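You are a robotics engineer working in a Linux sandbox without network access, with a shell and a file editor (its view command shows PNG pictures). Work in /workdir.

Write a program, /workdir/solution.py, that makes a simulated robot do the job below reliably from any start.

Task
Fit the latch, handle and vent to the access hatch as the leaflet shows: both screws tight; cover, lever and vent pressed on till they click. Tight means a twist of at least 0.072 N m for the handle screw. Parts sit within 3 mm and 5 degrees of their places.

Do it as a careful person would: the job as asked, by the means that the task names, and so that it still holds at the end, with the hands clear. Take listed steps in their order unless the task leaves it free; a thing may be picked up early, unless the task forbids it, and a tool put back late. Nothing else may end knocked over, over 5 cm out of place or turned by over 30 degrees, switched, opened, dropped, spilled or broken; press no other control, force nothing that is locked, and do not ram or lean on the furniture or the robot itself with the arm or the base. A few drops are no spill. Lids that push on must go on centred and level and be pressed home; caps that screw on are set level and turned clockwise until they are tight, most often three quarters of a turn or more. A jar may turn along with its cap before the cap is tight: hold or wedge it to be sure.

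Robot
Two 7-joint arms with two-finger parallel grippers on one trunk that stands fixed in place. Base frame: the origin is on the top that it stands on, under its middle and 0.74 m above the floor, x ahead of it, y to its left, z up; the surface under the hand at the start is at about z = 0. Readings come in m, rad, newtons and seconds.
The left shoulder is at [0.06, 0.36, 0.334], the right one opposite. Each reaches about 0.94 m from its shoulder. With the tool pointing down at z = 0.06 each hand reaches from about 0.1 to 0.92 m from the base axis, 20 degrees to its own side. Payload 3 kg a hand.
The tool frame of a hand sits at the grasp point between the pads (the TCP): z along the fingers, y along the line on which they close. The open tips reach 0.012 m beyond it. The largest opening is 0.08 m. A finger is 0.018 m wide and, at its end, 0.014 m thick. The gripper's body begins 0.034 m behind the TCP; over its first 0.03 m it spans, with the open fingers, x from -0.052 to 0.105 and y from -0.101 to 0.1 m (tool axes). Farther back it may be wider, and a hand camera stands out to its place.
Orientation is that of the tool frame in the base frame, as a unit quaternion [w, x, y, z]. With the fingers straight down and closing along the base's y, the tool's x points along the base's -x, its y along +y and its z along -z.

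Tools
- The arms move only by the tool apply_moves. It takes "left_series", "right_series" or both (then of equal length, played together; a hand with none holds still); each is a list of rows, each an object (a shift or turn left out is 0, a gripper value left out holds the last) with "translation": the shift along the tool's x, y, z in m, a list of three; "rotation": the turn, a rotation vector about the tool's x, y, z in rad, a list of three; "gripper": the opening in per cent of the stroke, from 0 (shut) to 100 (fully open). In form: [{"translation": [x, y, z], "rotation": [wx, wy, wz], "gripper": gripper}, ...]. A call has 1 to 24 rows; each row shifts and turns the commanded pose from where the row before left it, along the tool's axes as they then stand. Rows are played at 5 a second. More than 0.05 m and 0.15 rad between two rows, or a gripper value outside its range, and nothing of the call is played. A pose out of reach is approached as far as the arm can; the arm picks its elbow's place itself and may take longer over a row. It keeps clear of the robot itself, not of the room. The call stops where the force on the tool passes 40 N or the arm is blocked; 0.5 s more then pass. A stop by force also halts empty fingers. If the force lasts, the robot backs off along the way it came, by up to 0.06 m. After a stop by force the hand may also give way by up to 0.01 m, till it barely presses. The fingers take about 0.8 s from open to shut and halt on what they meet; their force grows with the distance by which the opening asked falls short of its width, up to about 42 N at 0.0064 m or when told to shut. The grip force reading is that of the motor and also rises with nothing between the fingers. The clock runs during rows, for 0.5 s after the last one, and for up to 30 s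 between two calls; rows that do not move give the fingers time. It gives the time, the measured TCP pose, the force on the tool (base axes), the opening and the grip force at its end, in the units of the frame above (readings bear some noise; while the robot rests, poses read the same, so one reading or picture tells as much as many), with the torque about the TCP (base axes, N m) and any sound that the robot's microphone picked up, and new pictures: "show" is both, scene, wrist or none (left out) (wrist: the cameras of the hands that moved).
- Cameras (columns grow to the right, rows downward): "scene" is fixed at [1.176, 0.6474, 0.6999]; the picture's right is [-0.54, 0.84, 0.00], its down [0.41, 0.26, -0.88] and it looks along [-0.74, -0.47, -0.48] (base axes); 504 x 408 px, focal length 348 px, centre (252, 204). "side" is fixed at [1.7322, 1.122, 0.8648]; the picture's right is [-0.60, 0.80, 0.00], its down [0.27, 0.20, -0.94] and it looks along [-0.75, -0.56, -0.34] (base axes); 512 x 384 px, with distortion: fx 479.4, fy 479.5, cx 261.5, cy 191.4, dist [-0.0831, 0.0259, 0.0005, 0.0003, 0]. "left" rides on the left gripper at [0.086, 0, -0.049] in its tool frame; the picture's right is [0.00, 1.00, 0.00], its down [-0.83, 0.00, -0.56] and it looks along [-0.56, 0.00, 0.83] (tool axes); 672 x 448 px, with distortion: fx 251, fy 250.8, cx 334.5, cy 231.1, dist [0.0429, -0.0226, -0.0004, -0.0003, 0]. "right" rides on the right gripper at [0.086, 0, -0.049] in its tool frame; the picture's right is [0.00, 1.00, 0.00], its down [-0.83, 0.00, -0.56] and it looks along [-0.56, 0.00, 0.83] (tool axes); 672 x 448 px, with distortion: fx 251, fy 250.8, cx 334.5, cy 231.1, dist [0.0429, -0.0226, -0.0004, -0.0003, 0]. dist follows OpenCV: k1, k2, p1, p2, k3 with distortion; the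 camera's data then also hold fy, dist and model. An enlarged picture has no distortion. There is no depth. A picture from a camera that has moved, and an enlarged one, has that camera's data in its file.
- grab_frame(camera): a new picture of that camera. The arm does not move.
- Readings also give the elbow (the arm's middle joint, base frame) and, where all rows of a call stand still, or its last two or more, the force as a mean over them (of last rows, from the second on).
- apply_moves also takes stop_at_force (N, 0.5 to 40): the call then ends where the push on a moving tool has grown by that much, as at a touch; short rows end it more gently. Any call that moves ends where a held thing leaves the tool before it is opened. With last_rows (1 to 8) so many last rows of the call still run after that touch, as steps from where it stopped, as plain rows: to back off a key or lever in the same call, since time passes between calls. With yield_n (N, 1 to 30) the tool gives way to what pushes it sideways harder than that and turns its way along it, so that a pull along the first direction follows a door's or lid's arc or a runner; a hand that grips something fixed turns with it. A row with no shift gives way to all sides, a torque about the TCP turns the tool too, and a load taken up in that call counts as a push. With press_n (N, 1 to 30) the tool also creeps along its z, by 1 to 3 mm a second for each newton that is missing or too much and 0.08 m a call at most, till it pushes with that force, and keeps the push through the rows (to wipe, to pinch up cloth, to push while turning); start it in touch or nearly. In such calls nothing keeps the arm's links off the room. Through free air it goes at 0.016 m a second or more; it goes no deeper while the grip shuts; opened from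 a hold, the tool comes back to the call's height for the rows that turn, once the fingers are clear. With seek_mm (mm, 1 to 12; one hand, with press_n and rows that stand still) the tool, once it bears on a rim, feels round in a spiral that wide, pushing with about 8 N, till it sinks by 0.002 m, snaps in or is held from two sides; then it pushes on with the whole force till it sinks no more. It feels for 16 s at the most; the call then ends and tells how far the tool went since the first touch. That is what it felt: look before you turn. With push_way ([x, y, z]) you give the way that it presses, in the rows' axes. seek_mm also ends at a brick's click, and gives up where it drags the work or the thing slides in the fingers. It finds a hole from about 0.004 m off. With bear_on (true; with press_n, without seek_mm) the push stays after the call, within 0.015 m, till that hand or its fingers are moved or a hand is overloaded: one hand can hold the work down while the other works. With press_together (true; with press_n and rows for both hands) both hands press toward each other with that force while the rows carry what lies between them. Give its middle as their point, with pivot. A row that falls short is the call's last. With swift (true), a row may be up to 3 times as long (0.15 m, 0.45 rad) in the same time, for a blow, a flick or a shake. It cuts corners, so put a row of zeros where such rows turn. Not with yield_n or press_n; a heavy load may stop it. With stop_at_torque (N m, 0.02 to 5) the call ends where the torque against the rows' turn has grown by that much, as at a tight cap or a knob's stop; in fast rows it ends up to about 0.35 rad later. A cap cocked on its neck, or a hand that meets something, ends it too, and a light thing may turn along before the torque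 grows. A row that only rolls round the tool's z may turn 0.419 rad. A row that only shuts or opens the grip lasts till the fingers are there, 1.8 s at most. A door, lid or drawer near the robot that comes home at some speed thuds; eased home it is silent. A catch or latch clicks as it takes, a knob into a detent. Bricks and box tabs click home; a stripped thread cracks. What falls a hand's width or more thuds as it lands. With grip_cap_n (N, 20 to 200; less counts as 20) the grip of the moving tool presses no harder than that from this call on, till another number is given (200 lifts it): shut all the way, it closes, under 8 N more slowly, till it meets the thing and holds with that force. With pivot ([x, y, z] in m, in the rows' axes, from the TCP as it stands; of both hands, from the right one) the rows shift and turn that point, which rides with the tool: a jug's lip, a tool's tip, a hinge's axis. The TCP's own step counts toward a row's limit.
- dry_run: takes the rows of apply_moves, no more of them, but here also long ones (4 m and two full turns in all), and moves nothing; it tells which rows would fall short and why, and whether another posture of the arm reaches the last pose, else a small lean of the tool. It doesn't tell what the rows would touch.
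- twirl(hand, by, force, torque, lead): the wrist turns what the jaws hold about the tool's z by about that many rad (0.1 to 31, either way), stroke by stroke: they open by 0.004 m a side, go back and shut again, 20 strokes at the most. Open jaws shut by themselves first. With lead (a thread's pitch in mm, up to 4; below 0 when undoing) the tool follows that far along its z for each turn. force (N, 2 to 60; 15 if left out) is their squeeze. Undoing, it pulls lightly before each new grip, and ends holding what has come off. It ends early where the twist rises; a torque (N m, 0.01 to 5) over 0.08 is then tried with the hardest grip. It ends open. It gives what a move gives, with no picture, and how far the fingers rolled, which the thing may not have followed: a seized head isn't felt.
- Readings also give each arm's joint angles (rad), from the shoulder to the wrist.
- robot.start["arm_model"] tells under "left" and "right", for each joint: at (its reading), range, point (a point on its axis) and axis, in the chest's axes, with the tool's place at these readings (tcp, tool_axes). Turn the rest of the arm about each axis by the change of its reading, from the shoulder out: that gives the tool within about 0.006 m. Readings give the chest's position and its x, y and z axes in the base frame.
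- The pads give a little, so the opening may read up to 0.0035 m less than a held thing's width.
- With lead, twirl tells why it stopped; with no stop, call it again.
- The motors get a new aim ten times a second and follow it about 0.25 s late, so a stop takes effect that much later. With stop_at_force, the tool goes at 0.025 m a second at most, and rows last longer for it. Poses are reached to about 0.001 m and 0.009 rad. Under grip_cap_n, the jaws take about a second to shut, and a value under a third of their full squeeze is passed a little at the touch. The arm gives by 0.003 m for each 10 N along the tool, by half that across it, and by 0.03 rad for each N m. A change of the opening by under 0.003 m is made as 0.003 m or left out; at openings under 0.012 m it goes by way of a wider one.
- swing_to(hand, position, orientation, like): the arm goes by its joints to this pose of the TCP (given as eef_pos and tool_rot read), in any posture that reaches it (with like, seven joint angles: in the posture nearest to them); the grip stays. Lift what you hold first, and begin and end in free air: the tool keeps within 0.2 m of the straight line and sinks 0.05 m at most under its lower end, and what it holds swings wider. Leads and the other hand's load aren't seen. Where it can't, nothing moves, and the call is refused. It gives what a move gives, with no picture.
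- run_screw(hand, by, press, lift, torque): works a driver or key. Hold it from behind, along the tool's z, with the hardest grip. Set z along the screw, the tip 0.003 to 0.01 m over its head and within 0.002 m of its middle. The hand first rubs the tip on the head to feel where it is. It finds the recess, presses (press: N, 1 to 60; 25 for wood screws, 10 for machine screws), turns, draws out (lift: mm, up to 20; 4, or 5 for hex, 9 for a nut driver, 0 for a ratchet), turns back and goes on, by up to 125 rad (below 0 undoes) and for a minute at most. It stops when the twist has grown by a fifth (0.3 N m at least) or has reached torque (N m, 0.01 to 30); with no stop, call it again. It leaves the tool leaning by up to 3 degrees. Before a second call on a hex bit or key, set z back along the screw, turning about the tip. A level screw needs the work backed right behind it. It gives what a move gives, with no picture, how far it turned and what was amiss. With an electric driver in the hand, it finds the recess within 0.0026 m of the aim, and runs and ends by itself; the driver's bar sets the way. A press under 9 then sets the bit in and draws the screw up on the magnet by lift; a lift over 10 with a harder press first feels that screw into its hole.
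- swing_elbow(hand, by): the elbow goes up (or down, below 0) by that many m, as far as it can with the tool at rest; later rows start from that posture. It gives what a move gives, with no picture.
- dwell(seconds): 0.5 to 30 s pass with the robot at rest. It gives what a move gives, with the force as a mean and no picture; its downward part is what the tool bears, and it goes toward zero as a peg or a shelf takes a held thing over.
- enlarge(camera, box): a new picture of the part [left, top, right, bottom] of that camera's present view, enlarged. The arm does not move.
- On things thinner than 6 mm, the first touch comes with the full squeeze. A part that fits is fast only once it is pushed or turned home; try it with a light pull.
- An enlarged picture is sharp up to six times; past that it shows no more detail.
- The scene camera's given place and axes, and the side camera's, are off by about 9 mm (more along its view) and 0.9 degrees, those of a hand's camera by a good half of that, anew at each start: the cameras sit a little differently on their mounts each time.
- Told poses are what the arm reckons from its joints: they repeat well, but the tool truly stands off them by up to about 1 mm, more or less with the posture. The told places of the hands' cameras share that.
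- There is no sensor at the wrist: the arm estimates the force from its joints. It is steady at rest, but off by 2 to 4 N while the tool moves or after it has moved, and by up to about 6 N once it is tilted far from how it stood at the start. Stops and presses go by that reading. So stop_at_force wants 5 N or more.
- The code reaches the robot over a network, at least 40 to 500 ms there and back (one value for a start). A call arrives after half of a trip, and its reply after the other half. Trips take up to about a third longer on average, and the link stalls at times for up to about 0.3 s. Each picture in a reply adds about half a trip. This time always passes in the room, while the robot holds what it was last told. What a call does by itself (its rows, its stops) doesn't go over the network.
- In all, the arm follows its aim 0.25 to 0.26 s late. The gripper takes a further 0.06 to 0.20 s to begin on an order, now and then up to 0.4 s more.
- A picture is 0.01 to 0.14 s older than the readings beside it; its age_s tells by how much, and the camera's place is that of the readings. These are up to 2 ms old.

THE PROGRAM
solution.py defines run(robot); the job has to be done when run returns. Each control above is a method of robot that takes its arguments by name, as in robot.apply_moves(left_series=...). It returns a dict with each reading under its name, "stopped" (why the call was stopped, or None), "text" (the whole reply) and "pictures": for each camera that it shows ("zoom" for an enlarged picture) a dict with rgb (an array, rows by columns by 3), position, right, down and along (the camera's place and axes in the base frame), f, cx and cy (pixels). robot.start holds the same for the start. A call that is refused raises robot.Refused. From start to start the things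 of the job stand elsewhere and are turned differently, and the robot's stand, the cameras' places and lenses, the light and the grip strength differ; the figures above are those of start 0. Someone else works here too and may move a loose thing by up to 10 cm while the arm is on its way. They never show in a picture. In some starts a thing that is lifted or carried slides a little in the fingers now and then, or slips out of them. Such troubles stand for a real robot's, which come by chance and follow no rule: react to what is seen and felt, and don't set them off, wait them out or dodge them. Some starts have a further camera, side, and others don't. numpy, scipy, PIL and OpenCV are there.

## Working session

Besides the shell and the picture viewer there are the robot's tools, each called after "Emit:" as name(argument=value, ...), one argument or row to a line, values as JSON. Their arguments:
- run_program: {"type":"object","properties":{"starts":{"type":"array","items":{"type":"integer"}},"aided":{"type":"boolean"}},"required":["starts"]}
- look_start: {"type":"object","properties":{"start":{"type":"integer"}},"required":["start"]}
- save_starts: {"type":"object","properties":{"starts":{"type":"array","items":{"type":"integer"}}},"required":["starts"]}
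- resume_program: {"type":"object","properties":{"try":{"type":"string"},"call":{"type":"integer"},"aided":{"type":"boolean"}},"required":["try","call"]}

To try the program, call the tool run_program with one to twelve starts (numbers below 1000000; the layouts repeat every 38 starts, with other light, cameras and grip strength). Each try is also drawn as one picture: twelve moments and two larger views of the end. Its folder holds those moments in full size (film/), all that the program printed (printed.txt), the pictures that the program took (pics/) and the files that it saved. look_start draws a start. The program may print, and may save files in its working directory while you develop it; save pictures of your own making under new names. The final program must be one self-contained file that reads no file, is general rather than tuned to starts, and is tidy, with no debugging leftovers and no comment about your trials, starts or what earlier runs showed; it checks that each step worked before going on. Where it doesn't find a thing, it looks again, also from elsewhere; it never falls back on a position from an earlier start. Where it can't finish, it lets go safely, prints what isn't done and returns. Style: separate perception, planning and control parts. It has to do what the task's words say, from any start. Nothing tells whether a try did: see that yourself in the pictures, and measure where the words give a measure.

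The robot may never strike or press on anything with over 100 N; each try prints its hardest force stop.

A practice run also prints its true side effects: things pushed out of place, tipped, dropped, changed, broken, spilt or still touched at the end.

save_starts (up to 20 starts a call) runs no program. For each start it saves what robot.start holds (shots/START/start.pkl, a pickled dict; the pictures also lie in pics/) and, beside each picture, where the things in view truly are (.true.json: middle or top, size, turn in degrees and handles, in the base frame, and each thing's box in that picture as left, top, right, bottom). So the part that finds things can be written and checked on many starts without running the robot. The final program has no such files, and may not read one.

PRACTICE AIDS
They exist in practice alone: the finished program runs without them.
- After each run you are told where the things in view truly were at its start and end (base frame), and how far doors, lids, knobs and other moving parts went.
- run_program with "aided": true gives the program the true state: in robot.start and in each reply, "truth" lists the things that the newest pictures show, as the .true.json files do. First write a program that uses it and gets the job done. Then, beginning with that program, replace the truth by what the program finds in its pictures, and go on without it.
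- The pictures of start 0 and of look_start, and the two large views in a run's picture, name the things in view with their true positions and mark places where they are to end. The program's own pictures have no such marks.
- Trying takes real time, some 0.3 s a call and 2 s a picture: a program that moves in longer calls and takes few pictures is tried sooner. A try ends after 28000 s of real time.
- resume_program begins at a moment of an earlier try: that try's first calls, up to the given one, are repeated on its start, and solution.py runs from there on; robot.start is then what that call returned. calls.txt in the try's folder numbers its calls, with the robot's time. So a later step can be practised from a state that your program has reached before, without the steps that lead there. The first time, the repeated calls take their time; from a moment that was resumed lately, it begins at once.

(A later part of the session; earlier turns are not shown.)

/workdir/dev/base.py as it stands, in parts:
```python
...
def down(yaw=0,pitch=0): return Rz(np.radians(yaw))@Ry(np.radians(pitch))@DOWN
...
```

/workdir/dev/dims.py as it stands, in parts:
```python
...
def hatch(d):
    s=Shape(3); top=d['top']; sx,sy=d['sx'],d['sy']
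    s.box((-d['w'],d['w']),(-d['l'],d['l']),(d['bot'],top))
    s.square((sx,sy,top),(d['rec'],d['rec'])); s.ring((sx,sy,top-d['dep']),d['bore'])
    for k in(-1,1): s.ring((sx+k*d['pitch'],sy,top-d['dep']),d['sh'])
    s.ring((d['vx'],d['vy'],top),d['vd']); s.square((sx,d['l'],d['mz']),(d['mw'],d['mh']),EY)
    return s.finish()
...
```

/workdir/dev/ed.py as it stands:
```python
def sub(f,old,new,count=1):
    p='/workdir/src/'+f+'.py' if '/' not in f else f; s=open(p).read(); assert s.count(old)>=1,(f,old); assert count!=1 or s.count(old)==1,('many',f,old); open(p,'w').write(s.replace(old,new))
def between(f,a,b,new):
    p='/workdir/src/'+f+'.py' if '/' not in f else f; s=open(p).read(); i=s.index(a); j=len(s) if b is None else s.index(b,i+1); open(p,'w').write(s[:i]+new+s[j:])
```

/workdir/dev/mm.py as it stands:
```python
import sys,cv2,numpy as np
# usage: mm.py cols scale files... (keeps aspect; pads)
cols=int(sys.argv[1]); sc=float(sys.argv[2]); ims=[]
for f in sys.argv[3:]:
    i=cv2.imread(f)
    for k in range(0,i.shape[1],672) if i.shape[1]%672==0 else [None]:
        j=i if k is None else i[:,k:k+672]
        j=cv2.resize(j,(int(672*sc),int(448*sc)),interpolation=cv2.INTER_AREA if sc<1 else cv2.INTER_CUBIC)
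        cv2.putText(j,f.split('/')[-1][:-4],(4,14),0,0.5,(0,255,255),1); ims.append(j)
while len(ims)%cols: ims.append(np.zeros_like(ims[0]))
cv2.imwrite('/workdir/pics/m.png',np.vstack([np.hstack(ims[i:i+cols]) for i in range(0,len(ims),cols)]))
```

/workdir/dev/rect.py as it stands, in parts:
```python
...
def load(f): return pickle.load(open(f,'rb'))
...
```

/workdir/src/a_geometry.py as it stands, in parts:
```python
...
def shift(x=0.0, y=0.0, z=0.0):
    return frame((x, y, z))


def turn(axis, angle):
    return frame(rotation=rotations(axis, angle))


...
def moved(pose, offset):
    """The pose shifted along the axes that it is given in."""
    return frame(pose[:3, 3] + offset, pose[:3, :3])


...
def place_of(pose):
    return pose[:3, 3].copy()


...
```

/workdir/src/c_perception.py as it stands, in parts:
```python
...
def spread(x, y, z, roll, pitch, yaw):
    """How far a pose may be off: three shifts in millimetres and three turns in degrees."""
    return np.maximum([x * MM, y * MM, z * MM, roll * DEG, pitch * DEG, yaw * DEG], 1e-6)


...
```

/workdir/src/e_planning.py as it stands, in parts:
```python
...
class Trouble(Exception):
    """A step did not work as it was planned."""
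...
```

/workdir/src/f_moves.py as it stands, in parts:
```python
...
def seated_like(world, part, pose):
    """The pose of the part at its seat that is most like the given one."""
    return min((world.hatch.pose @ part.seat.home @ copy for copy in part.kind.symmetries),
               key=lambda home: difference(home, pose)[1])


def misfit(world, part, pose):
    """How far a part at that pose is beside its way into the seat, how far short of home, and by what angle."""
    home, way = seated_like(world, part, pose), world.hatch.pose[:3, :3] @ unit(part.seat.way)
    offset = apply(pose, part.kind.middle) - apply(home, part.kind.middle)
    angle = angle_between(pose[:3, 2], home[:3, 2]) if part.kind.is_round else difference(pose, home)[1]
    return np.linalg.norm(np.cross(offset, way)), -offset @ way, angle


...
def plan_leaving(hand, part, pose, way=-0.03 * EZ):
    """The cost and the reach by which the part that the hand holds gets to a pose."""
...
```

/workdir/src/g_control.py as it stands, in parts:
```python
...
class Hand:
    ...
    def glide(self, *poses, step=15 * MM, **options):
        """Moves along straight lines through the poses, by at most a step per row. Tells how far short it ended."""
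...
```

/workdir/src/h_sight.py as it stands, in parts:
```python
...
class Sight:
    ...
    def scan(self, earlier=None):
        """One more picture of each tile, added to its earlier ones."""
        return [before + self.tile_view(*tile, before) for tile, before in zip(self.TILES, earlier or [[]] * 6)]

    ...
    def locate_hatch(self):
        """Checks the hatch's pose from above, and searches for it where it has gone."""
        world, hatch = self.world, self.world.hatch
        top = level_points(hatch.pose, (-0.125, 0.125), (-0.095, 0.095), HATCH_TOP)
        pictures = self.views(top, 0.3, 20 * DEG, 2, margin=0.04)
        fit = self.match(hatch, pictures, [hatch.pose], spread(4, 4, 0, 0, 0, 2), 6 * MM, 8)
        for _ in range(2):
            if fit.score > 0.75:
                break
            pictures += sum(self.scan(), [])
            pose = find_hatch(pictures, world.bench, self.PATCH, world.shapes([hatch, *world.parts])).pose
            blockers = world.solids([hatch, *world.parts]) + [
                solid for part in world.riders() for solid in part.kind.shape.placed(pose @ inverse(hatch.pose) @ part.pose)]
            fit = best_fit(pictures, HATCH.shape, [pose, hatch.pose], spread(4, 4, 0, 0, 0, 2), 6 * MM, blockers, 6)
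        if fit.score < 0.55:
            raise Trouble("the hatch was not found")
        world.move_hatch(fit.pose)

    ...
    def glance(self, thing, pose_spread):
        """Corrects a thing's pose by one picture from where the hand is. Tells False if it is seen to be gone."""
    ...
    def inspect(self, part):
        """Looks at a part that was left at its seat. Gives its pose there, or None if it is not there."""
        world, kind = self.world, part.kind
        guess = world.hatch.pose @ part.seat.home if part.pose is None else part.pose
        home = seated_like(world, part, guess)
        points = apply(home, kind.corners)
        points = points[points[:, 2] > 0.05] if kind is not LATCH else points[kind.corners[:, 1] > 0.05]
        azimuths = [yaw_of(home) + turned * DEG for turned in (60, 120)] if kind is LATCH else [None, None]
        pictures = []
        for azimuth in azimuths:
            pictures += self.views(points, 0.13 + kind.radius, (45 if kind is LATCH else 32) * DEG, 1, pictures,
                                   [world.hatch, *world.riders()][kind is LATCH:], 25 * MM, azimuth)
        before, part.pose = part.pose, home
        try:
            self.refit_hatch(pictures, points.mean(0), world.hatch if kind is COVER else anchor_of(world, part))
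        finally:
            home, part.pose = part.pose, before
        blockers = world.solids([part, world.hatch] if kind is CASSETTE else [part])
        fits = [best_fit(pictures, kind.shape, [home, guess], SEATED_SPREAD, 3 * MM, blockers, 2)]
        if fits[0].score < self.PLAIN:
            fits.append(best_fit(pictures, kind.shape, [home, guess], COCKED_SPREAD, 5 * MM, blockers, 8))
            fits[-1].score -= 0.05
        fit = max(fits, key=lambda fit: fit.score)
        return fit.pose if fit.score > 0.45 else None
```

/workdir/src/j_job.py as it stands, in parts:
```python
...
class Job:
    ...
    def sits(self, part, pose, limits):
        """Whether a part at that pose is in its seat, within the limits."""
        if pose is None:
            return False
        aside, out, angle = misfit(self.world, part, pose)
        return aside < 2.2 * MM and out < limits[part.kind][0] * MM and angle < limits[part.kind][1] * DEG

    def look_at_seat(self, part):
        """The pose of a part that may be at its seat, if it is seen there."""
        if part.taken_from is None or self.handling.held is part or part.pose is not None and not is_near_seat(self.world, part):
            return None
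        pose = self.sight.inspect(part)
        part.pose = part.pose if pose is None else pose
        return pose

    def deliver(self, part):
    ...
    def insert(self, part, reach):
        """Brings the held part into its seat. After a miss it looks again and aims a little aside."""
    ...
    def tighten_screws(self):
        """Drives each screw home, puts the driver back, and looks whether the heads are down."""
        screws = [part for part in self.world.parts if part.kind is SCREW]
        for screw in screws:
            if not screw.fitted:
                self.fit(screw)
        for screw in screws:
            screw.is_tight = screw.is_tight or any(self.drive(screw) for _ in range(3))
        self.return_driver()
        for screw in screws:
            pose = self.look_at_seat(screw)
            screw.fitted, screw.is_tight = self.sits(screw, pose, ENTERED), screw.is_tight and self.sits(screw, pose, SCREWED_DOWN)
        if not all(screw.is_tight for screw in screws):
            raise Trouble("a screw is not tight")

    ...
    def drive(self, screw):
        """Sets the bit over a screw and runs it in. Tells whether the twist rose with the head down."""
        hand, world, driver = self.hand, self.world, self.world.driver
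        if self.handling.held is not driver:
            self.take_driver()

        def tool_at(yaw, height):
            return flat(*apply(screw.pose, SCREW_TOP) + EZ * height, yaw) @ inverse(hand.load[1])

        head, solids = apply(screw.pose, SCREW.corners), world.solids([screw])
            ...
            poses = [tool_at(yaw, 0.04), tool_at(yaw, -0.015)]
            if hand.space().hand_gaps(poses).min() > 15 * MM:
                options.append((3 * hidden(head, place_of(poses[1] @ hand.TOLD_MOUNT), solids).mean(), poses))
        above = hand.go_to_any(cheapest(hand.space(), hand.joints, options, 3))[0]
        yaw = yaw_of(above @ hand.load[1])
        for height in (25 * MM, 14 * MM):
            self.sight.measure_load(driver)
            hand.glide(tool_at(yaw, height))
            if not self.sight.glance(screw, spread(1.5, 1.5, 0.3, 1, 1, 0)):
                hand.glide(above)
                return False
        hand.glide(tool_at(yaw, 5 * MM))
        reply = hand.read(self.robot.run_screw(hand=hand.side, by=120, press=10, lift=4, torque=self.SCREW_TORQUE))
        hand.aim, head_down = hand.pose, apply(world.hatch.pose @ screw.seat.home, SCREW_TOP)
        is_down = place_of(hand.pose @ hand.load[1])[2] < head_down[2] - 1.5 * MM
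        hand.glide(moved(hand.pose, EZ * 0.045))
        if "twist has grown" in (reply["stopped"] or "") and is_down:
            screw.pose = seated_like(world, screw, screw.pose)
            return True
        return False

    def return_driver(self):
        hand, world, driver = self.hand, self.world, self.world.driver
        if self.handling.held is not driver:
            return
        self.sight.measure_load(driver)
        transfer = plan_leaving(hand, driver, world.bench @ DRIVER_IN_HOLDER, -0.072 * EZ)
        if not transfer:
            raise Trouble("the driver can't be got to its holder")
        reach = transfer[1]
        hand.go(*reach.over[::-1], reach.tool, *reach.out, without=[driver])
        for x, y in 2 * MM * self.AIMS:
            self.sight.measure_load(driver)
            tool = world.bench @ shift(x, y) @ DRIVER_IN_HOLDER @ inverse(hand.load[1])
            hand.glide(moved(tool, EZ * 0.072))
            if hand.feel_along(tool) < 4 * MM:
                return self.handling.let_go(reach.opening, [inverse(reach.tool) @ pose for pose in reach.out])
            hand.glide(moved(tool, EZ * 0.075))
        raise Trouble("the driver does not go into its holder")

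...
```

```bash
cd /workdir; cut -c1-190 runs/031_start84/log.txt | sed -n 191,240p; python3 dev/mm.py 3 0.6 runs/031_start84/my/08[1345]_* runs/031_start84/my/101_* runs/031_start84/my/103_*; cat dev/lg.py; python3 dev/lg.py 031_start84 290 298 right
```

```text
  #456 t777 130 measure_load driver s0.93 sh0.90 d [-0.2 -0.1 -0.0][0.1 -0.1 0.1]
  #458 t778 131 glance screw s0.33 sh0.50 d [0.7 -0.5 0.0][-0.1 -0.1 0.0]
  #460 t779 132 measure_load driver s0.93 sh0.90 d [-0.4 0.0 0.0][-0.0 -0.2 0.1]
Trouble while trying to tighten the screws: the arm did not get to where it was sent.
  #466 t788 133 locate_hatch hatch s0.11 sh0.64 d [-7.5 -5.0 -0.0][-0.0 0.0 2.5]
  #478 t802 134 locate_hatch hatch s0.70 sh0.61 d [-1.7 1.0 -0.0][0.0 0.0 0.0]
  #490 t816 135 locate_hatch hatch s0.77 sh0.61 d [0.1 0.0 -0.0][0.0 0.0 0.1]
  #492 t822 136 measure_load driver s0.13 sh0.90 d [-1.2 1.2 0.6][-0.6 -0.4 0.5]
  #492 t822 137 measure_load driver s0.94 sh0.88 d [-31.5 0.3 -5.2][-0.1 -17.2 -0.2]
  #494 t824 138 glance screw s0.34 sh0.35 d [1.5 -2.6 0.0][0.3 0.1 -0.0]
  #497 t826 139 measure_load driver s0.90 sh0.88 d [-0.0 -0.0 -0.0][-0.0 -0.0 0.1]
  #499 t827 140 glance screw s0.32 sh0.41 d [0.1 -0.3 0.0][0.0 0.1 -0.0]
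  #502 t830 141 measure_load driver s0.91 sh0.88 d [-0.0 -0.1 -0.0][0.0 -0.0 0.1]
  #504 t831 142 glance screw s0.31 sh0.46 d [1.0 -0.5 -0.0][-0.1 0.1 -0.0]
  #506 t832 143 measure_load driver s0.91 sh0.88 d [0.1 -0.1 -0.0][0.0 0.1 0.1]
Trouble while trying to tighten the screws: the driver can't be got to its holder.
  #511 t839 144 locate_hatch hatch s0.90 sh0.72 d [-0.3 0.4 -0.0][-0.0 0.0 -0.0]
  #513 t841 145 measure_load driver s0.93 sh0.88 d [0.1 0.3 0.0][-0.1 0.0 -0.2]
  #515 t842 146 glance screw s0.42 sh0.42 d [2.1 0.1 0.0][-0.1 0.0 0.0]
  #518 t845 147 measure_load driver s0.93 sh0.88 d [-0.0 0.0 -0.0][-0.0 -0.0 -0.0]
  #520 t846 148 glance screw s0.36 sh0.47 d [1.6 -0.3 0.0][0.1 0.0 -0.0]
  #523 t848 149 measure_load driver s0.93 sh0.88 d [-0.0 -0.1 0.0][0.0 -0.0 0.1]
  #525 t849 150 glance screw s0.35 sh0.39 d [1.0 0.4 0.0][0.6 0.5 -0.0]
  #527 t850 151 measure_load driver s0.93 sh0.88 d [-0.0 0.0 0.0][0.0 -0.0 -0.1]
Trouble while trying to tighten the screws: the driver can't be got to its holder.
  #532 t856 152 locate_hatch hatch s0.90 sh0.72 d [-0.2 0.1 0.0][-0.0 0.0 -0.0]
  #534 t858 153 measure_load driver s0.90 sh0.88 d [-0.1 -0.1 0.0][0.0 -0.1 0.0]
  #536 t859 154 glance screw s0.78 sh0.57 d [0.1 2.9 0.0][-0.3 -0.1 0.0]
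  #537 t859 155 measure_load driver s0.91 sh0.88 d [0.1 0.0 -0.0][0.0 0.1 -0.0]
  #539 t860 156 glance screw s0.82 sh0.31 d [-0.3 -0.3 0.0][0.1 -0.1 -0.0]
  #541 t897 REPLY it turns freely and follows no thread turned: 0.0 z 244.6 F [-0.2 2.7 -3.5]
  #544 t899 157 measure_load driver s0.91 sh0.88 d [-1.9 0.1 -0.6][0.0 -0.9 -0.1]
  #546 t900 158 glance screw s0.77 sh0.48 d [0.0 0.1 -0.0][0.1 -0.1 -0.0]
  #547 t900 159 measure_load driver s0.92 sh0.88 d [0.1 -0.0 -0.0][-0.0 0.0 0.0]
  #549 t901 160 glance screw s0.82 sh0.33 d [0.2 -0.3 -0.0][0.0 -0.1 0.0]
  #551 t956 REPLY the bit has left its recess turned: 0.0 z 242.7 F [-1.6 4.2 -2.4]
  #554 t959 161 measure_load driver s0.93 sh0.87 d [-6.2 -0.0 -2.7][-0.0 -3.6 0.0]
  #556 t960 162 glance screw s0.15 sh0.51 d [1.4 0.9 -0.0][-0.1 0.1 0.0]
  #558 t961 163 measure_load driver s0.92 sh0.87 d [-0.1 0.0 -0.1][0.0 -0.0 -0.1]
Trouble while trying to tighten the screws: the driver can't be got to its holder.
  #562 t966 164 locate_hatch hatch s0.85 sh0.73 d [-0.9 -3.8 0.0][-0.0 -0.0 0.8]
  #564 t968 165 measure_load driver s0.93 sh0.87 d [0.1 0.0 0.0][-0.0 0.1 0.0]
  #566 t969 166 glance screw s0.76 sh0.23 d [0.5 1.9 0.0][-0.1 -0.1 0.0]
  #567 t969 167 measure_load driver s0.93 sh0.87 d [0.0 -0.1 0.0][0.0 0.0 0.1]
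  #569 t970 168 glance screw s0.11 sh0.18 d [0.5 -0.1 0.0][0.0 0.0 -0.0]
  #571 t996 REPLY the bit has left its recess turned: 0.0 z 256.6 F [0.8 2.5 -2.7]
  #574 t998 169 measure_load driver s0.92 sh0.87 d [0.9 0.2 0.5][-0.1 0.5 -0.1]
  #576 t999 170 glance screw s0.73 sh0.31 d [0.5 1.5 0.0][-0.1 -0.0 0.0]
  #577 t999 171 measure_load driver s0.92 sh0.87 d [-0.1 -0.0 -0.0][-0.0 -0.0 0.1]
  #579 t1001 172 glance screw s0.77 sh0.24 d [0.1 0.4 -0.0][-0.1 -0.0 0.0]
import pickle,sys,numpy as np,glob
d=glob.glob('/workdir/runs/%s*'%sys.argv[1])[0]; a,b=int(sys.argv[2]),int(sys.argv[3]); side=sys.argv[4] if len(sys.argv)>4 else 'left'
f=open(d+'/log.pkl','rb')
while True:
    try: n,name,k,r=pickle.load(f)
    except EOFError: break
    if a<=n<=b and 't' in r and name!='enlarge':
        o={x:y for x,y in k.items() if 'series' not in x and x not in('hand','position','orientation','like')}
        print(n,name[:5],len(k.get(side+'_series',[])),o or '','t%.1f'%r['t'],(np.array(r[side+'_eef_pos'])*1000).round(1).tolist(),'q',np.round(r[side+'_joint angles'],2).tolist() if '-q' in sys.argv else '','F',r[side+'_wrist_force'],'gap %.1f'%(r[side+'_finger_gap']*1000),r.get('stopped') or '')
292 apply 1  t452.1 [491.2, -359.4, 277.5] q  F [-0.4, 1.7, -1.7] gap 41.9 
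294 apply 1  t453.2 [491.0, -359.1, 269.0] q  F [-0.9, 1.4, -3.0] gap 41.9 
295 run_s 0 {'by': 120, 'press': 10, 'lift': 4, 'torque': 0.12} t478.4 [492.9, -357.0, 256.7] q  F [0.2, 1.3, -5.5] gap 41.9 the twist has grown
296 apply 3  t479.6 [493.2, -356.1, 304.5] q  F [-0.7, 3.3, -5.0] gap 41.9 
297 swing 0  t480.9 [520.6, -385.6, 296.2] q  F [0.4, 3.4, -3.4] gap 41.9 
```

View /workdir/pics/m.png

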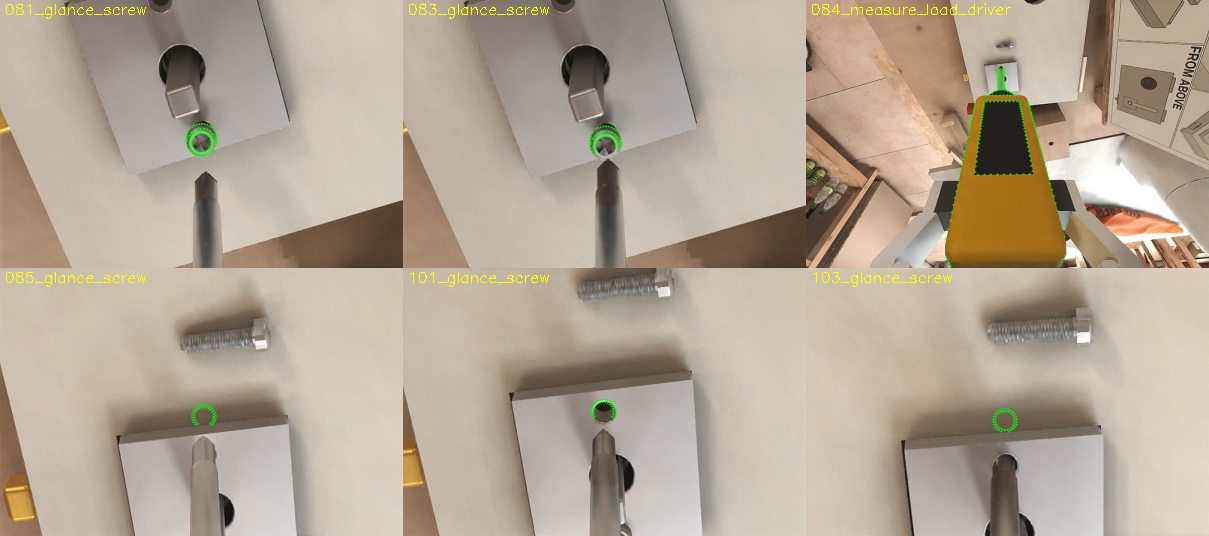

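```bash
cd /workdir; grep -h -A3 "twist has grown" runs/031_start93/log.txt runs/029_start9[03]/log.txt | cut -c1-150; python3 - <<'E'
import pickle
for d in ['031_start84','031_start93']:
    f=open(f'runs/{d}/log.pkl','rb'); prev=None
    while True:
        try: n,name,k,r=pickle.load(f)
        except EOFError: break
        if name=='run_screw':
            s=k['hand']
            print(d,n,r['t'],prev['t'],prev[s+'_eef_pos'],r[s+'_eef_pos'],prev[s+'_ft_torque'],r[s+'_ft_torque'],prev[s+'_tool_rot'],r[s+'_tool_rot'],r['stopped'])
            if n==295: print(r['text'])
        if 't' in r: prev=r
E
```

```text
  #354 t603 REPLY the twist has grown heard: click | turned: 0.0 z 257.5 F [-0.3 0.5 -6.1]
  #357 t606 112 measure_load driver s0.84 sh0.92 d [-0.1 0.1 -0.0][-0.1 -0.1 -0.1]
  #359 t607 113 glance screw s0.70 sh0.82 d [-0.3 -0.5 0.1][0.0 -0.3 -0.0]
  #360 t607 114 measure_load driver s0.83 sh0.92 d [-0.0 0.0 0.0][0.0 -0.0 -0.0]
--
  #364 t634 REPLY the twist has grown heard: click | turned: 0.0 z 257.4 F [0.2 -0.6 -6.3]
  #366 t636 116 measure_load driver s0.84 sh0.92 d [-0.1 -0.0 -0.1][0.0 -0.0 -0.1]
  #368 t638 117 measure_load driver s0.87 sh0.92 d [0.0 0.1 -0.1][-0.0 0.0 -0.1]
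  #370 t643 LETGO driver lean 0 F [0.5 1.2 -4.1] at [-233.6 -23.0 6.2][0.2 -0.1 -0.5]
--
  #274 t486 REPLY the twist has grown heard: click | turned: 0.0 z 256.2 F [-1.5 1.7 -6.5]
  #277 t489 85 measure_load driver s0.82 sh0.92 d [-0.1 0.1 0.1][-0.0 -0.0 -0.4]
  #279 t490 86 glance screw s0.73 sh0.86 d [0.3 0.3 -0.0][-0.3 -0.1 -0.0]
  #280 t490 87 measure_load driver s0.81 sh0.92 d [0.1 0.1 -0.0][-0.0 0.0 -0.1]
--
  #284 t517 REPLY the twist has grown heard: click | turned: 0.0 z 256.3 F [-1.6 -0.1 -7.7]
  #286 t518 89 measure_load driver s0.82 sh0.92 d [-0.2 -0.1 -0.0][0.1 -0.1 -0.2]
  #288 t520 90 measure_load driver s0.80 sh0.92 d [0.2 0.2 -0.2][-0.1 -0.0 0.0]
  #290 t526 LETGO driver lean 0 F [-2.2 1.6 -4.1] at [-235.2 -25.3 6.3][0.2 -0.1 0.2]
--
  #282 t500 REPLY the twist has grown heard: click | turned: 0.0 z 258.0 F [0.6 0.3 -5.5]
  #285 t503 85 measure_load driver s0.84 sh0.92 d [-0.1 -0.0 -0.0][0.0 -0.0 0.0]
  #287 t504 86 glance screw s0.69 sh0.83 d [-0.9 -0.7 0.1][-0.1 -0.2 -0.0]
  #288 t504 87 measure_load driver s0.84 sh0.92 d [0.0 -0.1 0.0][0.1 0.0 0.1]
--
  #292 t530 REPLY the twist has grown heard: click | turned: 0.0 z 257.8 F [-0.1 0.0 -6.9]
  #294 t531 89 measure_load driver s0.85 sh0.92 d [-0.2 0.2 0.1][-0.1 -0.1 -0.2]
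  #296 t533 90 measure_load driver s0.88 sh0.92 d [0.1 0.1 -0.1][-0.1 0.1 -0.2]
  #298 t538 LETGO driver lean 0 F [-0.1 -0.4 -3.1] at [-235.7 -24.1 6.1][-0.1 -0.0 -0.2]
031_start84 295 478.4 453.2 [0.491, -0.3591, 0.269] [0.4929, -0.357, 0.2567] [-0.1, -0.16, 0.25] [-0.14, -0.02, 0.28] [0.004, 0.868, -0.496, -0.001] [0.009, 0.874, -0.486, 0.0] the twist has grown
t: 478.4
left_eef_pos: [0.33, 0.5, 0.5035]
left_tool_rot: [0.002, -0.246, 0.969, 0.0]
left_wrist_force: [0.7, 2.9, 0.4]
left_ft_torque: [-0.4, 0.24, -0.09]
left_finger_gap: 0.0799
left_grasp_force: 0.1
left_joint angles: [-0.525, -0.789, 0.028, 2.327, 0.023, 1.599, -0.007]
left_elbow: [-0.082, 0.2752, 0.615]
right_eef_pos: [0.4929, -0.357, 0.2567]
right_tool_rot: [0.009, 0.874, -0.486, 0.0]
right_wrist_force: [0.2, 1.3, -5.5]
right_ft_torque: [-0.14, -0.02, 0.28]
right_finger_gap: 0.0419
right_grasp_force: 36.6
right_joint angles: [1.155, -0.531, -1.119, 2.506, -0.597, 0.988, -1.665]
right_elbow: [0.076, -0.508, 0.6251]
chest position: [0.0001, 0.0001, 0.334]
chest axes: [[1.0, 0.0, -0.0001], [0.0, 1.0, 0.0001], [0.0001, -0.0001, 1.0]]
heard: click
turned: 0.0
stopped: the twist has grown
031_start84 363 587.9 559.6 [0.5119, -0.3727, 0.2627] [0.5125, -0.3727, 0.2415] [-0.14, 0.06, 0.19] [-0.22, 0.06, 0.1] [0.0, 0.868, -0.497, -0.002] [0.001, 0.868, -0.496, -0.002] it turns freely and follows no thread
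031_start84 442 769.1 685.9 [0.515, -0.3777, 0.2614] [0.5138, -0.3695, 0.2341] [-0.23, -0.1, 0.19] [-0.17, -0.09, 0.16] [0.002, 0.866, -0.5, 0.001] [0.016, 0.866, -0.499, 0.018] None
031_start84 541 896.7 861.1 [0.503, -0.3873, 0.2641] [0.502, -0.4137, 0.2446] [-0.45, -0.14, 0.11] [-0.05, -0.27, -0.06] [-0.131, 0.694, 0.696, 0.13] [-0.186, 0.681, 0.682, 0.189] it turns freely and follows no thread
031_start84 551 956.5 902.1 [0.5031, -0.3871, 0.2641] [0.5042, -0.4075, 0.2427] [-0.32, -0.1, 0.19] [-0.25, -0.22, 0.04] [-0.138, 0.694, 0.694, 0.136] [-0.194, 0.681, 0.68, 0.19] the bit has left its recess
031_start84 571 995.9 971.2 [0.5008, -0.3914, 0.2637] [0.5076, -0.3731, 0.2566] [-0.23, -0.2, 0.36] [-0.29, 0.04, 0.27] [-0.196, -0.487, 0.844, -0.111] [-0.263, -0.475, 0.826, -0.152] the bit has left its recess
031_start84 581 1030.8 1001.8 [0.5013, -0.39, 0.2638] [0.5093, -0.3725, 0.2422] [-0.45, -0.23, 0.36] [-0.18, -0.12, 0.39] [-0.19, -0.487, 0.845, -0.11] [-0.256, -0.479, 0.826, -0.151] the bit has left its recess
031_start84 591 1064.0 1037.2 [0.501, -0.3886, 0.2642] [0.4952, -0.3985, 0.2402] [-0.46, -0.05, 0.42] [-0.4, -0.08, 0.23] [-0.214, -0.486, 0.838, -0.126] [-0.214, -0.486, 0.838, -0.124] the bit has left its recess
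031_start93 354 603.1 575.7 [0.443, 0.1517, 0.2691] [0.4438, 0.1559, 0.2575] [0.05, 0.07, 0.18] [-0.07, -0.05, 0.17] [0.002, 0.964, 0.265, 0.0] [0.01, 0.962, 0.274, -0.004] the twist has grown
031_start93 364 634.5 609.5 [0.4823, 0.1523, 0.2707] [0.4827, 0.1539, 0.2574] [0.09, -0.03, 0.12] [0.14, 0.04, 0.13] [0.003, 0.965, 0.264, 0.0] [0.006, 0.962, 0.273, -0.002] the twist has grown
```

```bash
cd /workdir; grep -l "left the tool" runs/*/log.txt runs/*/printed.txt 2>/dev/null; for d in runs/*/; do if [ -f $d/log.txt ]; then echo $d $(grep -c TAKE $d/log.txt) $(grep -c "left the tool" $d/log.txt); fi; done
```

```text
runs/029_start84/log.txt
runs/031_start84/log.txt
runs/026_start9/printed.txt
runs/027_start105/ 4 0
runs/027_start77/ 11 0
runs/027_start85/ 14 0
runs/027_start88/ 11 0
runs/028_start85/ 1 0
runs/029_start84/ 18 1
runs/029_start90/ 16 0
runs/029_start93/ 16 0
runs/030_start105/ 0 0
runs/030_start77/ 0 0
runs/030_start84/ 0 0
runs/030_start88/ 0 0
runs/030_start90/ 0 0
runs/030_start93/ 0 0
runs/031_start84/ 12 2
runs/031_start93/ 14 0
```

```bash
cd /workdir; python3 - <<'E'
import sys; sys.path.insert(0,'dev')
from ed import *
sub('h_sight','''        fit = max(fits, key=lambda fit: fit.score)
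        return fit.pose if fit.score > 0.45 else None
''','''        # An empty hole looks like a screw that has sunk into it.
        fits = [fit for fit in fits if fit.score > 0.45 and misfit(world, part, fit.pose)[1] > -2.2 * MM]
        return max(fits, key=lambda fit: fit.score).pose if fits else None
''')
sub('h_sight','''        for _ in range(2):
            if fit.score > 0.75:
                break
            pictures += sum(self.scan(), [])
''','''        for attempt in range(3):
            if fit.score > 0.75:
                break
            pictures += sum(self.scan(), []) if attempt else []
''')
sub('j_job','''        pose = self.sight.inspect(part)
        part.pose = part.pose if pose is None else pose
        return pose
''','''        part.pose = self.sight.inspect(part)
        part.last_place = place_of(self.world.hatch.pose @ part.seat.home) if part.pose is None else None
        return part.pose
''')
sub('j_job','''            if not self.sight.glance(screw, spread(1.5, 1.5, 0.3, 1, 1, 0)):
                hand.glide(above)
                return False
''','''            if not self.sight.glance(screw, spread(1.5, 1.5, 0.3, 1, 1, 0)):
                hand.glide(above)
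                screw.fitted = False
                raise Trouble(f"the {screw.name} is not where it was")
''')
sub('j_job','''        hand.glide(moved(hand.pose, EZ * 0.045))
        if "twist has grown" in (reply["stopped"] or "") and is_down:
            screw.pose = seated_like(world, screw, screw.pose)
            return True
        return False
''','''        hand.glide(moved(hand.pose, EZ * 0.045))
        # The hatch may have turned along in the end.
        self.sight.locate_hatch()
        screw.is_tight = "twist has grown" in (reply["stopped"] or "") and is_down
        screw.fitted = screw.is_tight
        if not screw.is_tight:
            raise Trouble(f"the {screw.name} did not get tight")
        screw.pose = seated_like(world, screw, screw.pose)
''')
sub('j_job','''        """Sets the bit over a screw and runs it in. Tells whether the twist rose with the head down."""''','''        """Sets the bit over a screw and runs it in, till the twist rises with the head down."""''')
sub('j_job','''        for screw in screws:
            if not screw.fitted:
                self.fit(screw)
        for screw in screws:
            screw.is_tight = screw.is_tight or any(self.drive(screw) for _ in range(3))
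        self.return_driver()
''','''        for screw in screws:
            if not screw.fitted and not self.sits(screw, self.look_at_seat(screw), ENTERED):
                self.return_driver()
                self.fit(screw)
            screw.fitted = True
        for screw in screws:
            if not screw.is_tight:
                self.drive(screw)
        self.return_driver()
''')
sub('j_job','''        transfer = plan_leaving(hand, driver, world.bench @ DRIVER_IN_HOLDER, -0.072 * EZ)
        if not transfer:
            raise Trouble("the driver can't be got to its holder")
        reach = transfer[1]
''','''        for yaw in (0, 12, -12, 22, -22, 45, -45, 90, -90, 135, -135, 180):
            upright = DRIVER_IN_HOLDER @ turn(EZ, yaw * DEG)
            transfer = plan_leaving(hand, driver, world.bench @ upright, -0.072 * EZ)
            if transfer:
                break
        else:
            raise Trouble("the driver can't be got to its holder")
        reach = transfer[1]
''')
sub('j_job','''world.bench @ shift(x, y) @ DRIVER_IN_HOLDER @ inverse''','''world.bench @ shift(x, y) @ upright @ inverse''')
E
cd dev; export OMP_NUM_THREADS=1; nohup python3 t25.py $(seq 0 37) > o1 2>&1 &
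nohup sh -c 'for i in $(seq 1 40); do sleep 60; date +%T; top -bn1 | head -12 | tail -6 | cut -c1-90; free -m | sed -n 2p; done' > /workdir/dev/cpu.log 2>&1 &
echo ok
```

```text
ok
```

Emit:
run_program(
  starts=[84,78,81,83],
)

```text
start 84: the program ran to its end; ended at 715 s after 447 calls; force stops 0; side effects: none; picture: runs/032_start84/film.png
truly, at the start (base frame, m): access hatch middle [0.523, -0.445, 0.029], turned 137.0 degrees; tubular latch middle [0.683, -0.353, 0.009], turned 28.0 degrees; square spindle middle [0.405, -0.176, 0.04], turned 135.0 degrees; spring cassette middle [0.64, -0.633, 0.005], turned -139.0 degrees; inner rose plate middle [0.721, -0.505, 0.005], turned -154.0 degrees; handle screw middle [0.371, -0.222, 0.003], turned -88.0 degrees; handle screw middle [0.647, -0.279, 0.003], turned 74.0 degrees; rose cover middle [0.769, -0.43, 0.008], turned 120.0 degrees; lever handle middle [0.45, -0.082, 0.01], turned -31.0 degrees; round vent middle [0.834, -0.518, 0.011], turned -73.0 degrees; electric cross screwdriver middle [0.342, -0.284, 0.159], turned 135.0 degrees; access hatch leaflet middle [0.364, -0.595, 0.203], turned 135.0 degrees; way bar (green end pushed in: it drives in; red: o middle [0.346, -0.281, 0.108], slid to 0.005 (shut -0.005, open 0.005); heating manifold leaflet middle [0.206, -0.745, 0.203], turned -45.0 degrees
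truly, at the end (base frame, m): access hatch middle [0.52, -0.444, 0.029], turned 138.0 degrees; tubular latch middle [0.52, -0.353, 0.031], turned 138.0 degrees; square spindle middle [0.503, -0.372, 0.054], turned 43.0 degrees; spring cassette middle [0.503, -0.372, 0.045], turned -99.0 degrees; inner rose plate middle [0.502, -0.372, 0.056], turned -42.0 degrees; rose cover middle [0.502, -0.371, 0.062], turned 138.0 degrees; lever handle middle [0.468, -0.41, 0.091], turned 138.0 degrees; round vent middle [0.554, -0.499, 0.053], turned -89.0 degrees; access hatch leaflet middle [0.364, -0.595, 0.203], turned 135.0 degrees; electric cross screwdriver middle [0.339, -0.284, 0.159], turned 135.0 degrees; trim sleeve middle [0.778, -0.749, 0.021], turned 135.0 degrees; flow knob middle [0.842, -0.686, 0.013], turned 135.0 degrees; knob insert middle [0.898, -0.629, 0.008], turned 135.0 degrees; diverter cartridge middle [0.818, -0.816, 0.034], turned 135.0 degrees; retaining nut middle [0.87, -0.764, 0.007], turned 135.0 degrees; heating manifold leaflet middle [0.206, -0.745, 0.203], turned -45.0 degrees
truly, parts that move: way bar (green end pushed in: it drives in; red: o slides from -5 (shut) to 5 (open) mm: 5 at the start, 5 to 5 on the way, 5 at the end; electric cross screwdriver shaft turns from 0 (shut) to 360 (open) degrees: -0 at the start, -4608.1 to -0 on the way, -4608.1 at the end
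END real 817 calls 447 t 714.7

start 78: the program ran to its end; ended at 1096 s after 616 calls; force stops 0; side effects: hatch spindle on the floor; picture: runs/032_start78/film.png
truly, at the start (base frame, m): access hatch middle [0.513, 0.138, 0.029], turned 7.0 degrees; tubular latch middle [0.562, 0.313, 0.009], turned 3.0 degrees; square spindle middle [0.261, 0.262, 0.04], turned 180.0 degrees; spring cassette middle [0.501, 0.302, 0.005], turned -83.0 degrees; inner rose plate middle [0.717, 0.166, 0.005], turned -79.0 degrees; handle screw middle [0.489, 0.346, 0.003], turned 150.0 degrees; handle screw middle [0.47, 0.379, 0.003], turned 112.0 degrees; rose cover middle [0.668, 0.331, 0.008], turned -156.0 degrees; lever handle middle [0.243, 0.214, 0.01], turned 165.0 degrees; round vent middle [0.774, 0.292, 0.011], turned 23.0 degrees; access hatch leaflet middle [0.528, -0.064, 0.203], turned 180.0 degrees; electric cross screwdriver middle [0.293, 0.141, 0.159], turned 180.0 degrees; heating manifold leaflet middle [0.522, -0.281, 0.203], turned 0.0 degrees; way bar (green end pushed in: it drives in; red: o middle [0.293, 0.146, 0.108], slid to 0.005 (shut -0.005, open 0.005); electric cross screwdriver shaft middle [0.293, 0.14, 0.055], turned to -0.0 degrees (shut 0.0, open 360.0)
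truly, at the end (base frame, m): access hatch middle [0.528, 0.191, 0.029], turned 80.0 degrees; tubular latch middle [0.608, 0.239, 0.031], turned -100.0 degrees; square spindle middle [0.573, 0.622, -0.736], turned 152.0 degrees; spring cassette middle [0.825, 0.183, 0.005], turned -23.0 degrees; inner rose plate middle [0.72, 0.163, 0.005], turned -77.0 degrees; rose cover middle [0.668, 0.331, 0.008], turned -156.0 degrees; lever handle middle [0.243, 0.214, 0.01], turned 165.0 degrees; round vent middle [0.774, 0.292, 0.011], turned 23.0 degrees; electric cross screwdriver middle [0.293, 0.141, 0.159], turned 180.0 degrees; access hatch leaflet middle [0.528, -0.064, 0.203], turned 180.0 degrees
truly, parts that move: way bar (green end pushed in: it drives in; red: o slides from -5 (shut) to 5 (open) mm: 5 at the start, 5 to 5 on the way, 5 at the end; electric cross screwdriver shaft turns from 0 (shut) to 360 (open) degrees: -0 at the start, -0 to -0 on the way, -0 at the end
T fit the latch: the latch slipped out of the fingers.
T fit the spindle: the spindle has slid in the fingers.
T fit the spindle: the spindle has slid in the fingers.
T fit the spindle: the spindle slipped out of the fingers.
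T fit the spindle: the hand can't get at the spindle.
T fit the spindle: the hand can't get at the spindle.
T fit the spindle: the hand can't get at the spindle.
T fit the spindle: the hand can't get at the spindle.
GAVE UP fit the spindle
END real 1016 calls 602 t 1095.3

start 81: the program ran to its end; ended at 1104 s after 545 calls; force stops 0; side effects: none; picture: runs/032_start81/film.png
truly, at the start (base frame, m): access hatch middle [0.559, 0.108, 0.029], turned -178.0 degrees; tubular latch middle [0.619, 0.274, 0.009], turned 59.0 degrees; square spindle middle [0.311, 0.212, 0.04], turned 180.0 degrees; spring cassette middle [0.759, 0.11, 0.005], turned 63.0 degrees; inner rose plate middle [0.515, 0.29, 0.005], turned 135.0 degrees; handle screw middle [0.362, 0.166, 0.003], turned 113.0 degrees; handle screw middle [0.301, 0.339, 0.003], turned 65.0 degrees; rose cover middle [0.821, 0.209, 0.008], turned 37.0 degrees; lever handle middle [0.405, 0.284, 0.023], turned -90.0 degrees; round vent middle [0.796, 0.033, 0.011], turned 83.0 degrees; access hatch leaflet middle [0.578, -0.114, 0.203], turned 180.0 degrees; electric cross screwdriver middle [0.343, 0.091, 0.159], turned 180.0 degrees; electric cross screwdriver shaft middle [0.343, 0.09, 0.055], turned to -0.0 degrees (shut 0.0, open 360.0)
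truly, at the end (base frame, m): access hatch middle [0.611, 0.16, 0.029], turned -176.0 degrees; tubular latch middle [0.545, 0.224, 0.031], turned -176.0 degrees; square spindle middle [0.547, 0.198, 0.054], turned -87.0 degrees; spring cassette middle [0.546, 0.198, 0.045], turned 35.0 degrees; inner rose plate middle [0.546, 0.198, 0.056], turned 4.0 degrees; rose cover middle [0.546, 0.199, 0.062], turned 3.0 degrees; lever handle middle [0.549, 0.148, 0.091], turned -177.0 degrees; round vent middle [0.674, 0.146, 0.053], turned 40.0 degrees; access hatch leaflet middle [0.578, -0.114, 0.203], turned 180.0 degrees; flow knob middle [0.98, 0.16, 0.013], turned 180.0 degrees; electric cross screwdriver middle [0.343, 0.092, 0.159], turned -180.0 degrees; trim sleeve middle [0.98, 0.07, 0.021], turned 180.0 degrees; knob insert middle [0.98, 0.24, 0.008], turned 180.0 degrees; retaining nut middle [1.055, 0.125, 0.007], turned 180.0 degrees; diverter cartridge middle [1.055, 0.051, 0.034], turned 180.0 degrees
truly, parts that move: electric cross screwdriver shaft turns from 0 (shut) to 360 (open) degrees: -0 at the start, -4574.7 to -0 on the way, -4574.7 at the end; way bar (green end pushed in: it drives in; red: o slides from -5 (shut) to 5 (open) mm: 5 at the start, 5 to 5 on the way, 5 at the end
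END real 1220 calls 536 t 1103.3

start 83: the program ran to its end; ended at 2654 s after 1459 calls; force stops 0; side effects: shower knob1 was pushed out of place; picture: runs/032_start83/film.png
truly, at the start (base frame, m): access hatch middle [0.53, 0.104, 0.029], turned -180.0 degrees; tubular latch middle [0.57, 0.27, 0.009], turned -2.0 degrees; square spindle middle [0.261, 0.212, 0.04], turned 180.0 degrees; spring cassette middle [0.693, 0.016, 0.005], turned -145.0 degrees; inner rose plate middle [0.717, 0.17, 0.005], turned 174.0 degrees; handle screw middle [0.295, 0.321, 0.003], turned 135.0 degrees; handle screw middle [0.428, 0.313, 0.003], turned -119.0 degrees; rose cover middle [0.695, 0.251, 0.008], turned 180.0 degrees; lever handle middle [0.406, 0.26, 0.01], turned 177.0 degrees; round vent middle [0.79, 0.271, 0.011], turned -166.0 degrees; access hatch leaflet middle [0.528, -0.114, 0.203], turned 180.0 degrees; heating manifold leaflet middle [0.522, -0.331, 0.203], turned 0.0 degrees; electric cross screwdriver middle [0.293, 0.091, 0.159], turned 180.0 degrees; trim sleeve middle [0.93, 0.07, 0.021], turned 180.0 degrees; flow knob middle [0.93, 0.16, 0.013], turned 180.0 degrees
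truly, at the end (base frame, m): access hatch middle [0.801, 0.212, 0.029], turned -70.0 degrees; tubular latch middle [0.758, 0.129, 0.032], turned -70.0 degrees; square spindle middle [0.782, 0.139, 0.055], turned -70.0 degrees; spring cassette middle [0.782, 0.139, 0.046], turned -104.0 degrees; inner rose plate middle [0.782, 0.139, 0.057], turned -71.0 degrees; rose cover middle [0.714, 0.183, 0.008], turned 176.0 degrees; lever handle middle [0.407, 0.26, 0.01], turned 177.0 degrees; round vent middle [0.934, 0.28, 0.011], turned 58.0 degrees; electric cross screwdriver middle [0.293, 0.091, 0.159], turned -180.0 degrees; heating manifold leaflet middle [0.522, -0.331, 0.203], turned 0.0 degrees
truly, parts that move: way bar (green end pushed in: it drives in; red: o slides from -5 (shut) to 5 (open) mm: 5 at the start, 5 to 5 on the way, 5 at the end; electric cross screwdriver shaft turns from 0 (shut) to 360 (open) degrees: -0 at the start, -7337.3 to -0 on the way, -7337.3 at the end
T fit the cassette: the fingers met something on their way to the cassette.
T fit the first screw: the first screw is 1.3 mm beside its seat, 12.1 mm out of it and 
T fit the second screw: there is no place to put the second screw down.
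T fit the second screw: there is no place to put the second screw down.
T fit the second screw: the second screw was not found.
T tighten the screws: the hatch was not found.
T tighten the screws: the second screw did not get tight.
T fit the rose cover: the rose cover was not found.
T fit the rose cover: the rose cover was not found.
T fit the rose cover: the rose cover was not found.
T fit the rose cover: the rose cover was not found.
T fit the rose cover: the rose cover was not found.
T fit the rose cover: the rose cover was not found.
T fit the rose cover: the rose cover was not found.
GAVE UP fit the rose cover
END real 2837 calls 1454 t 2653.5
```

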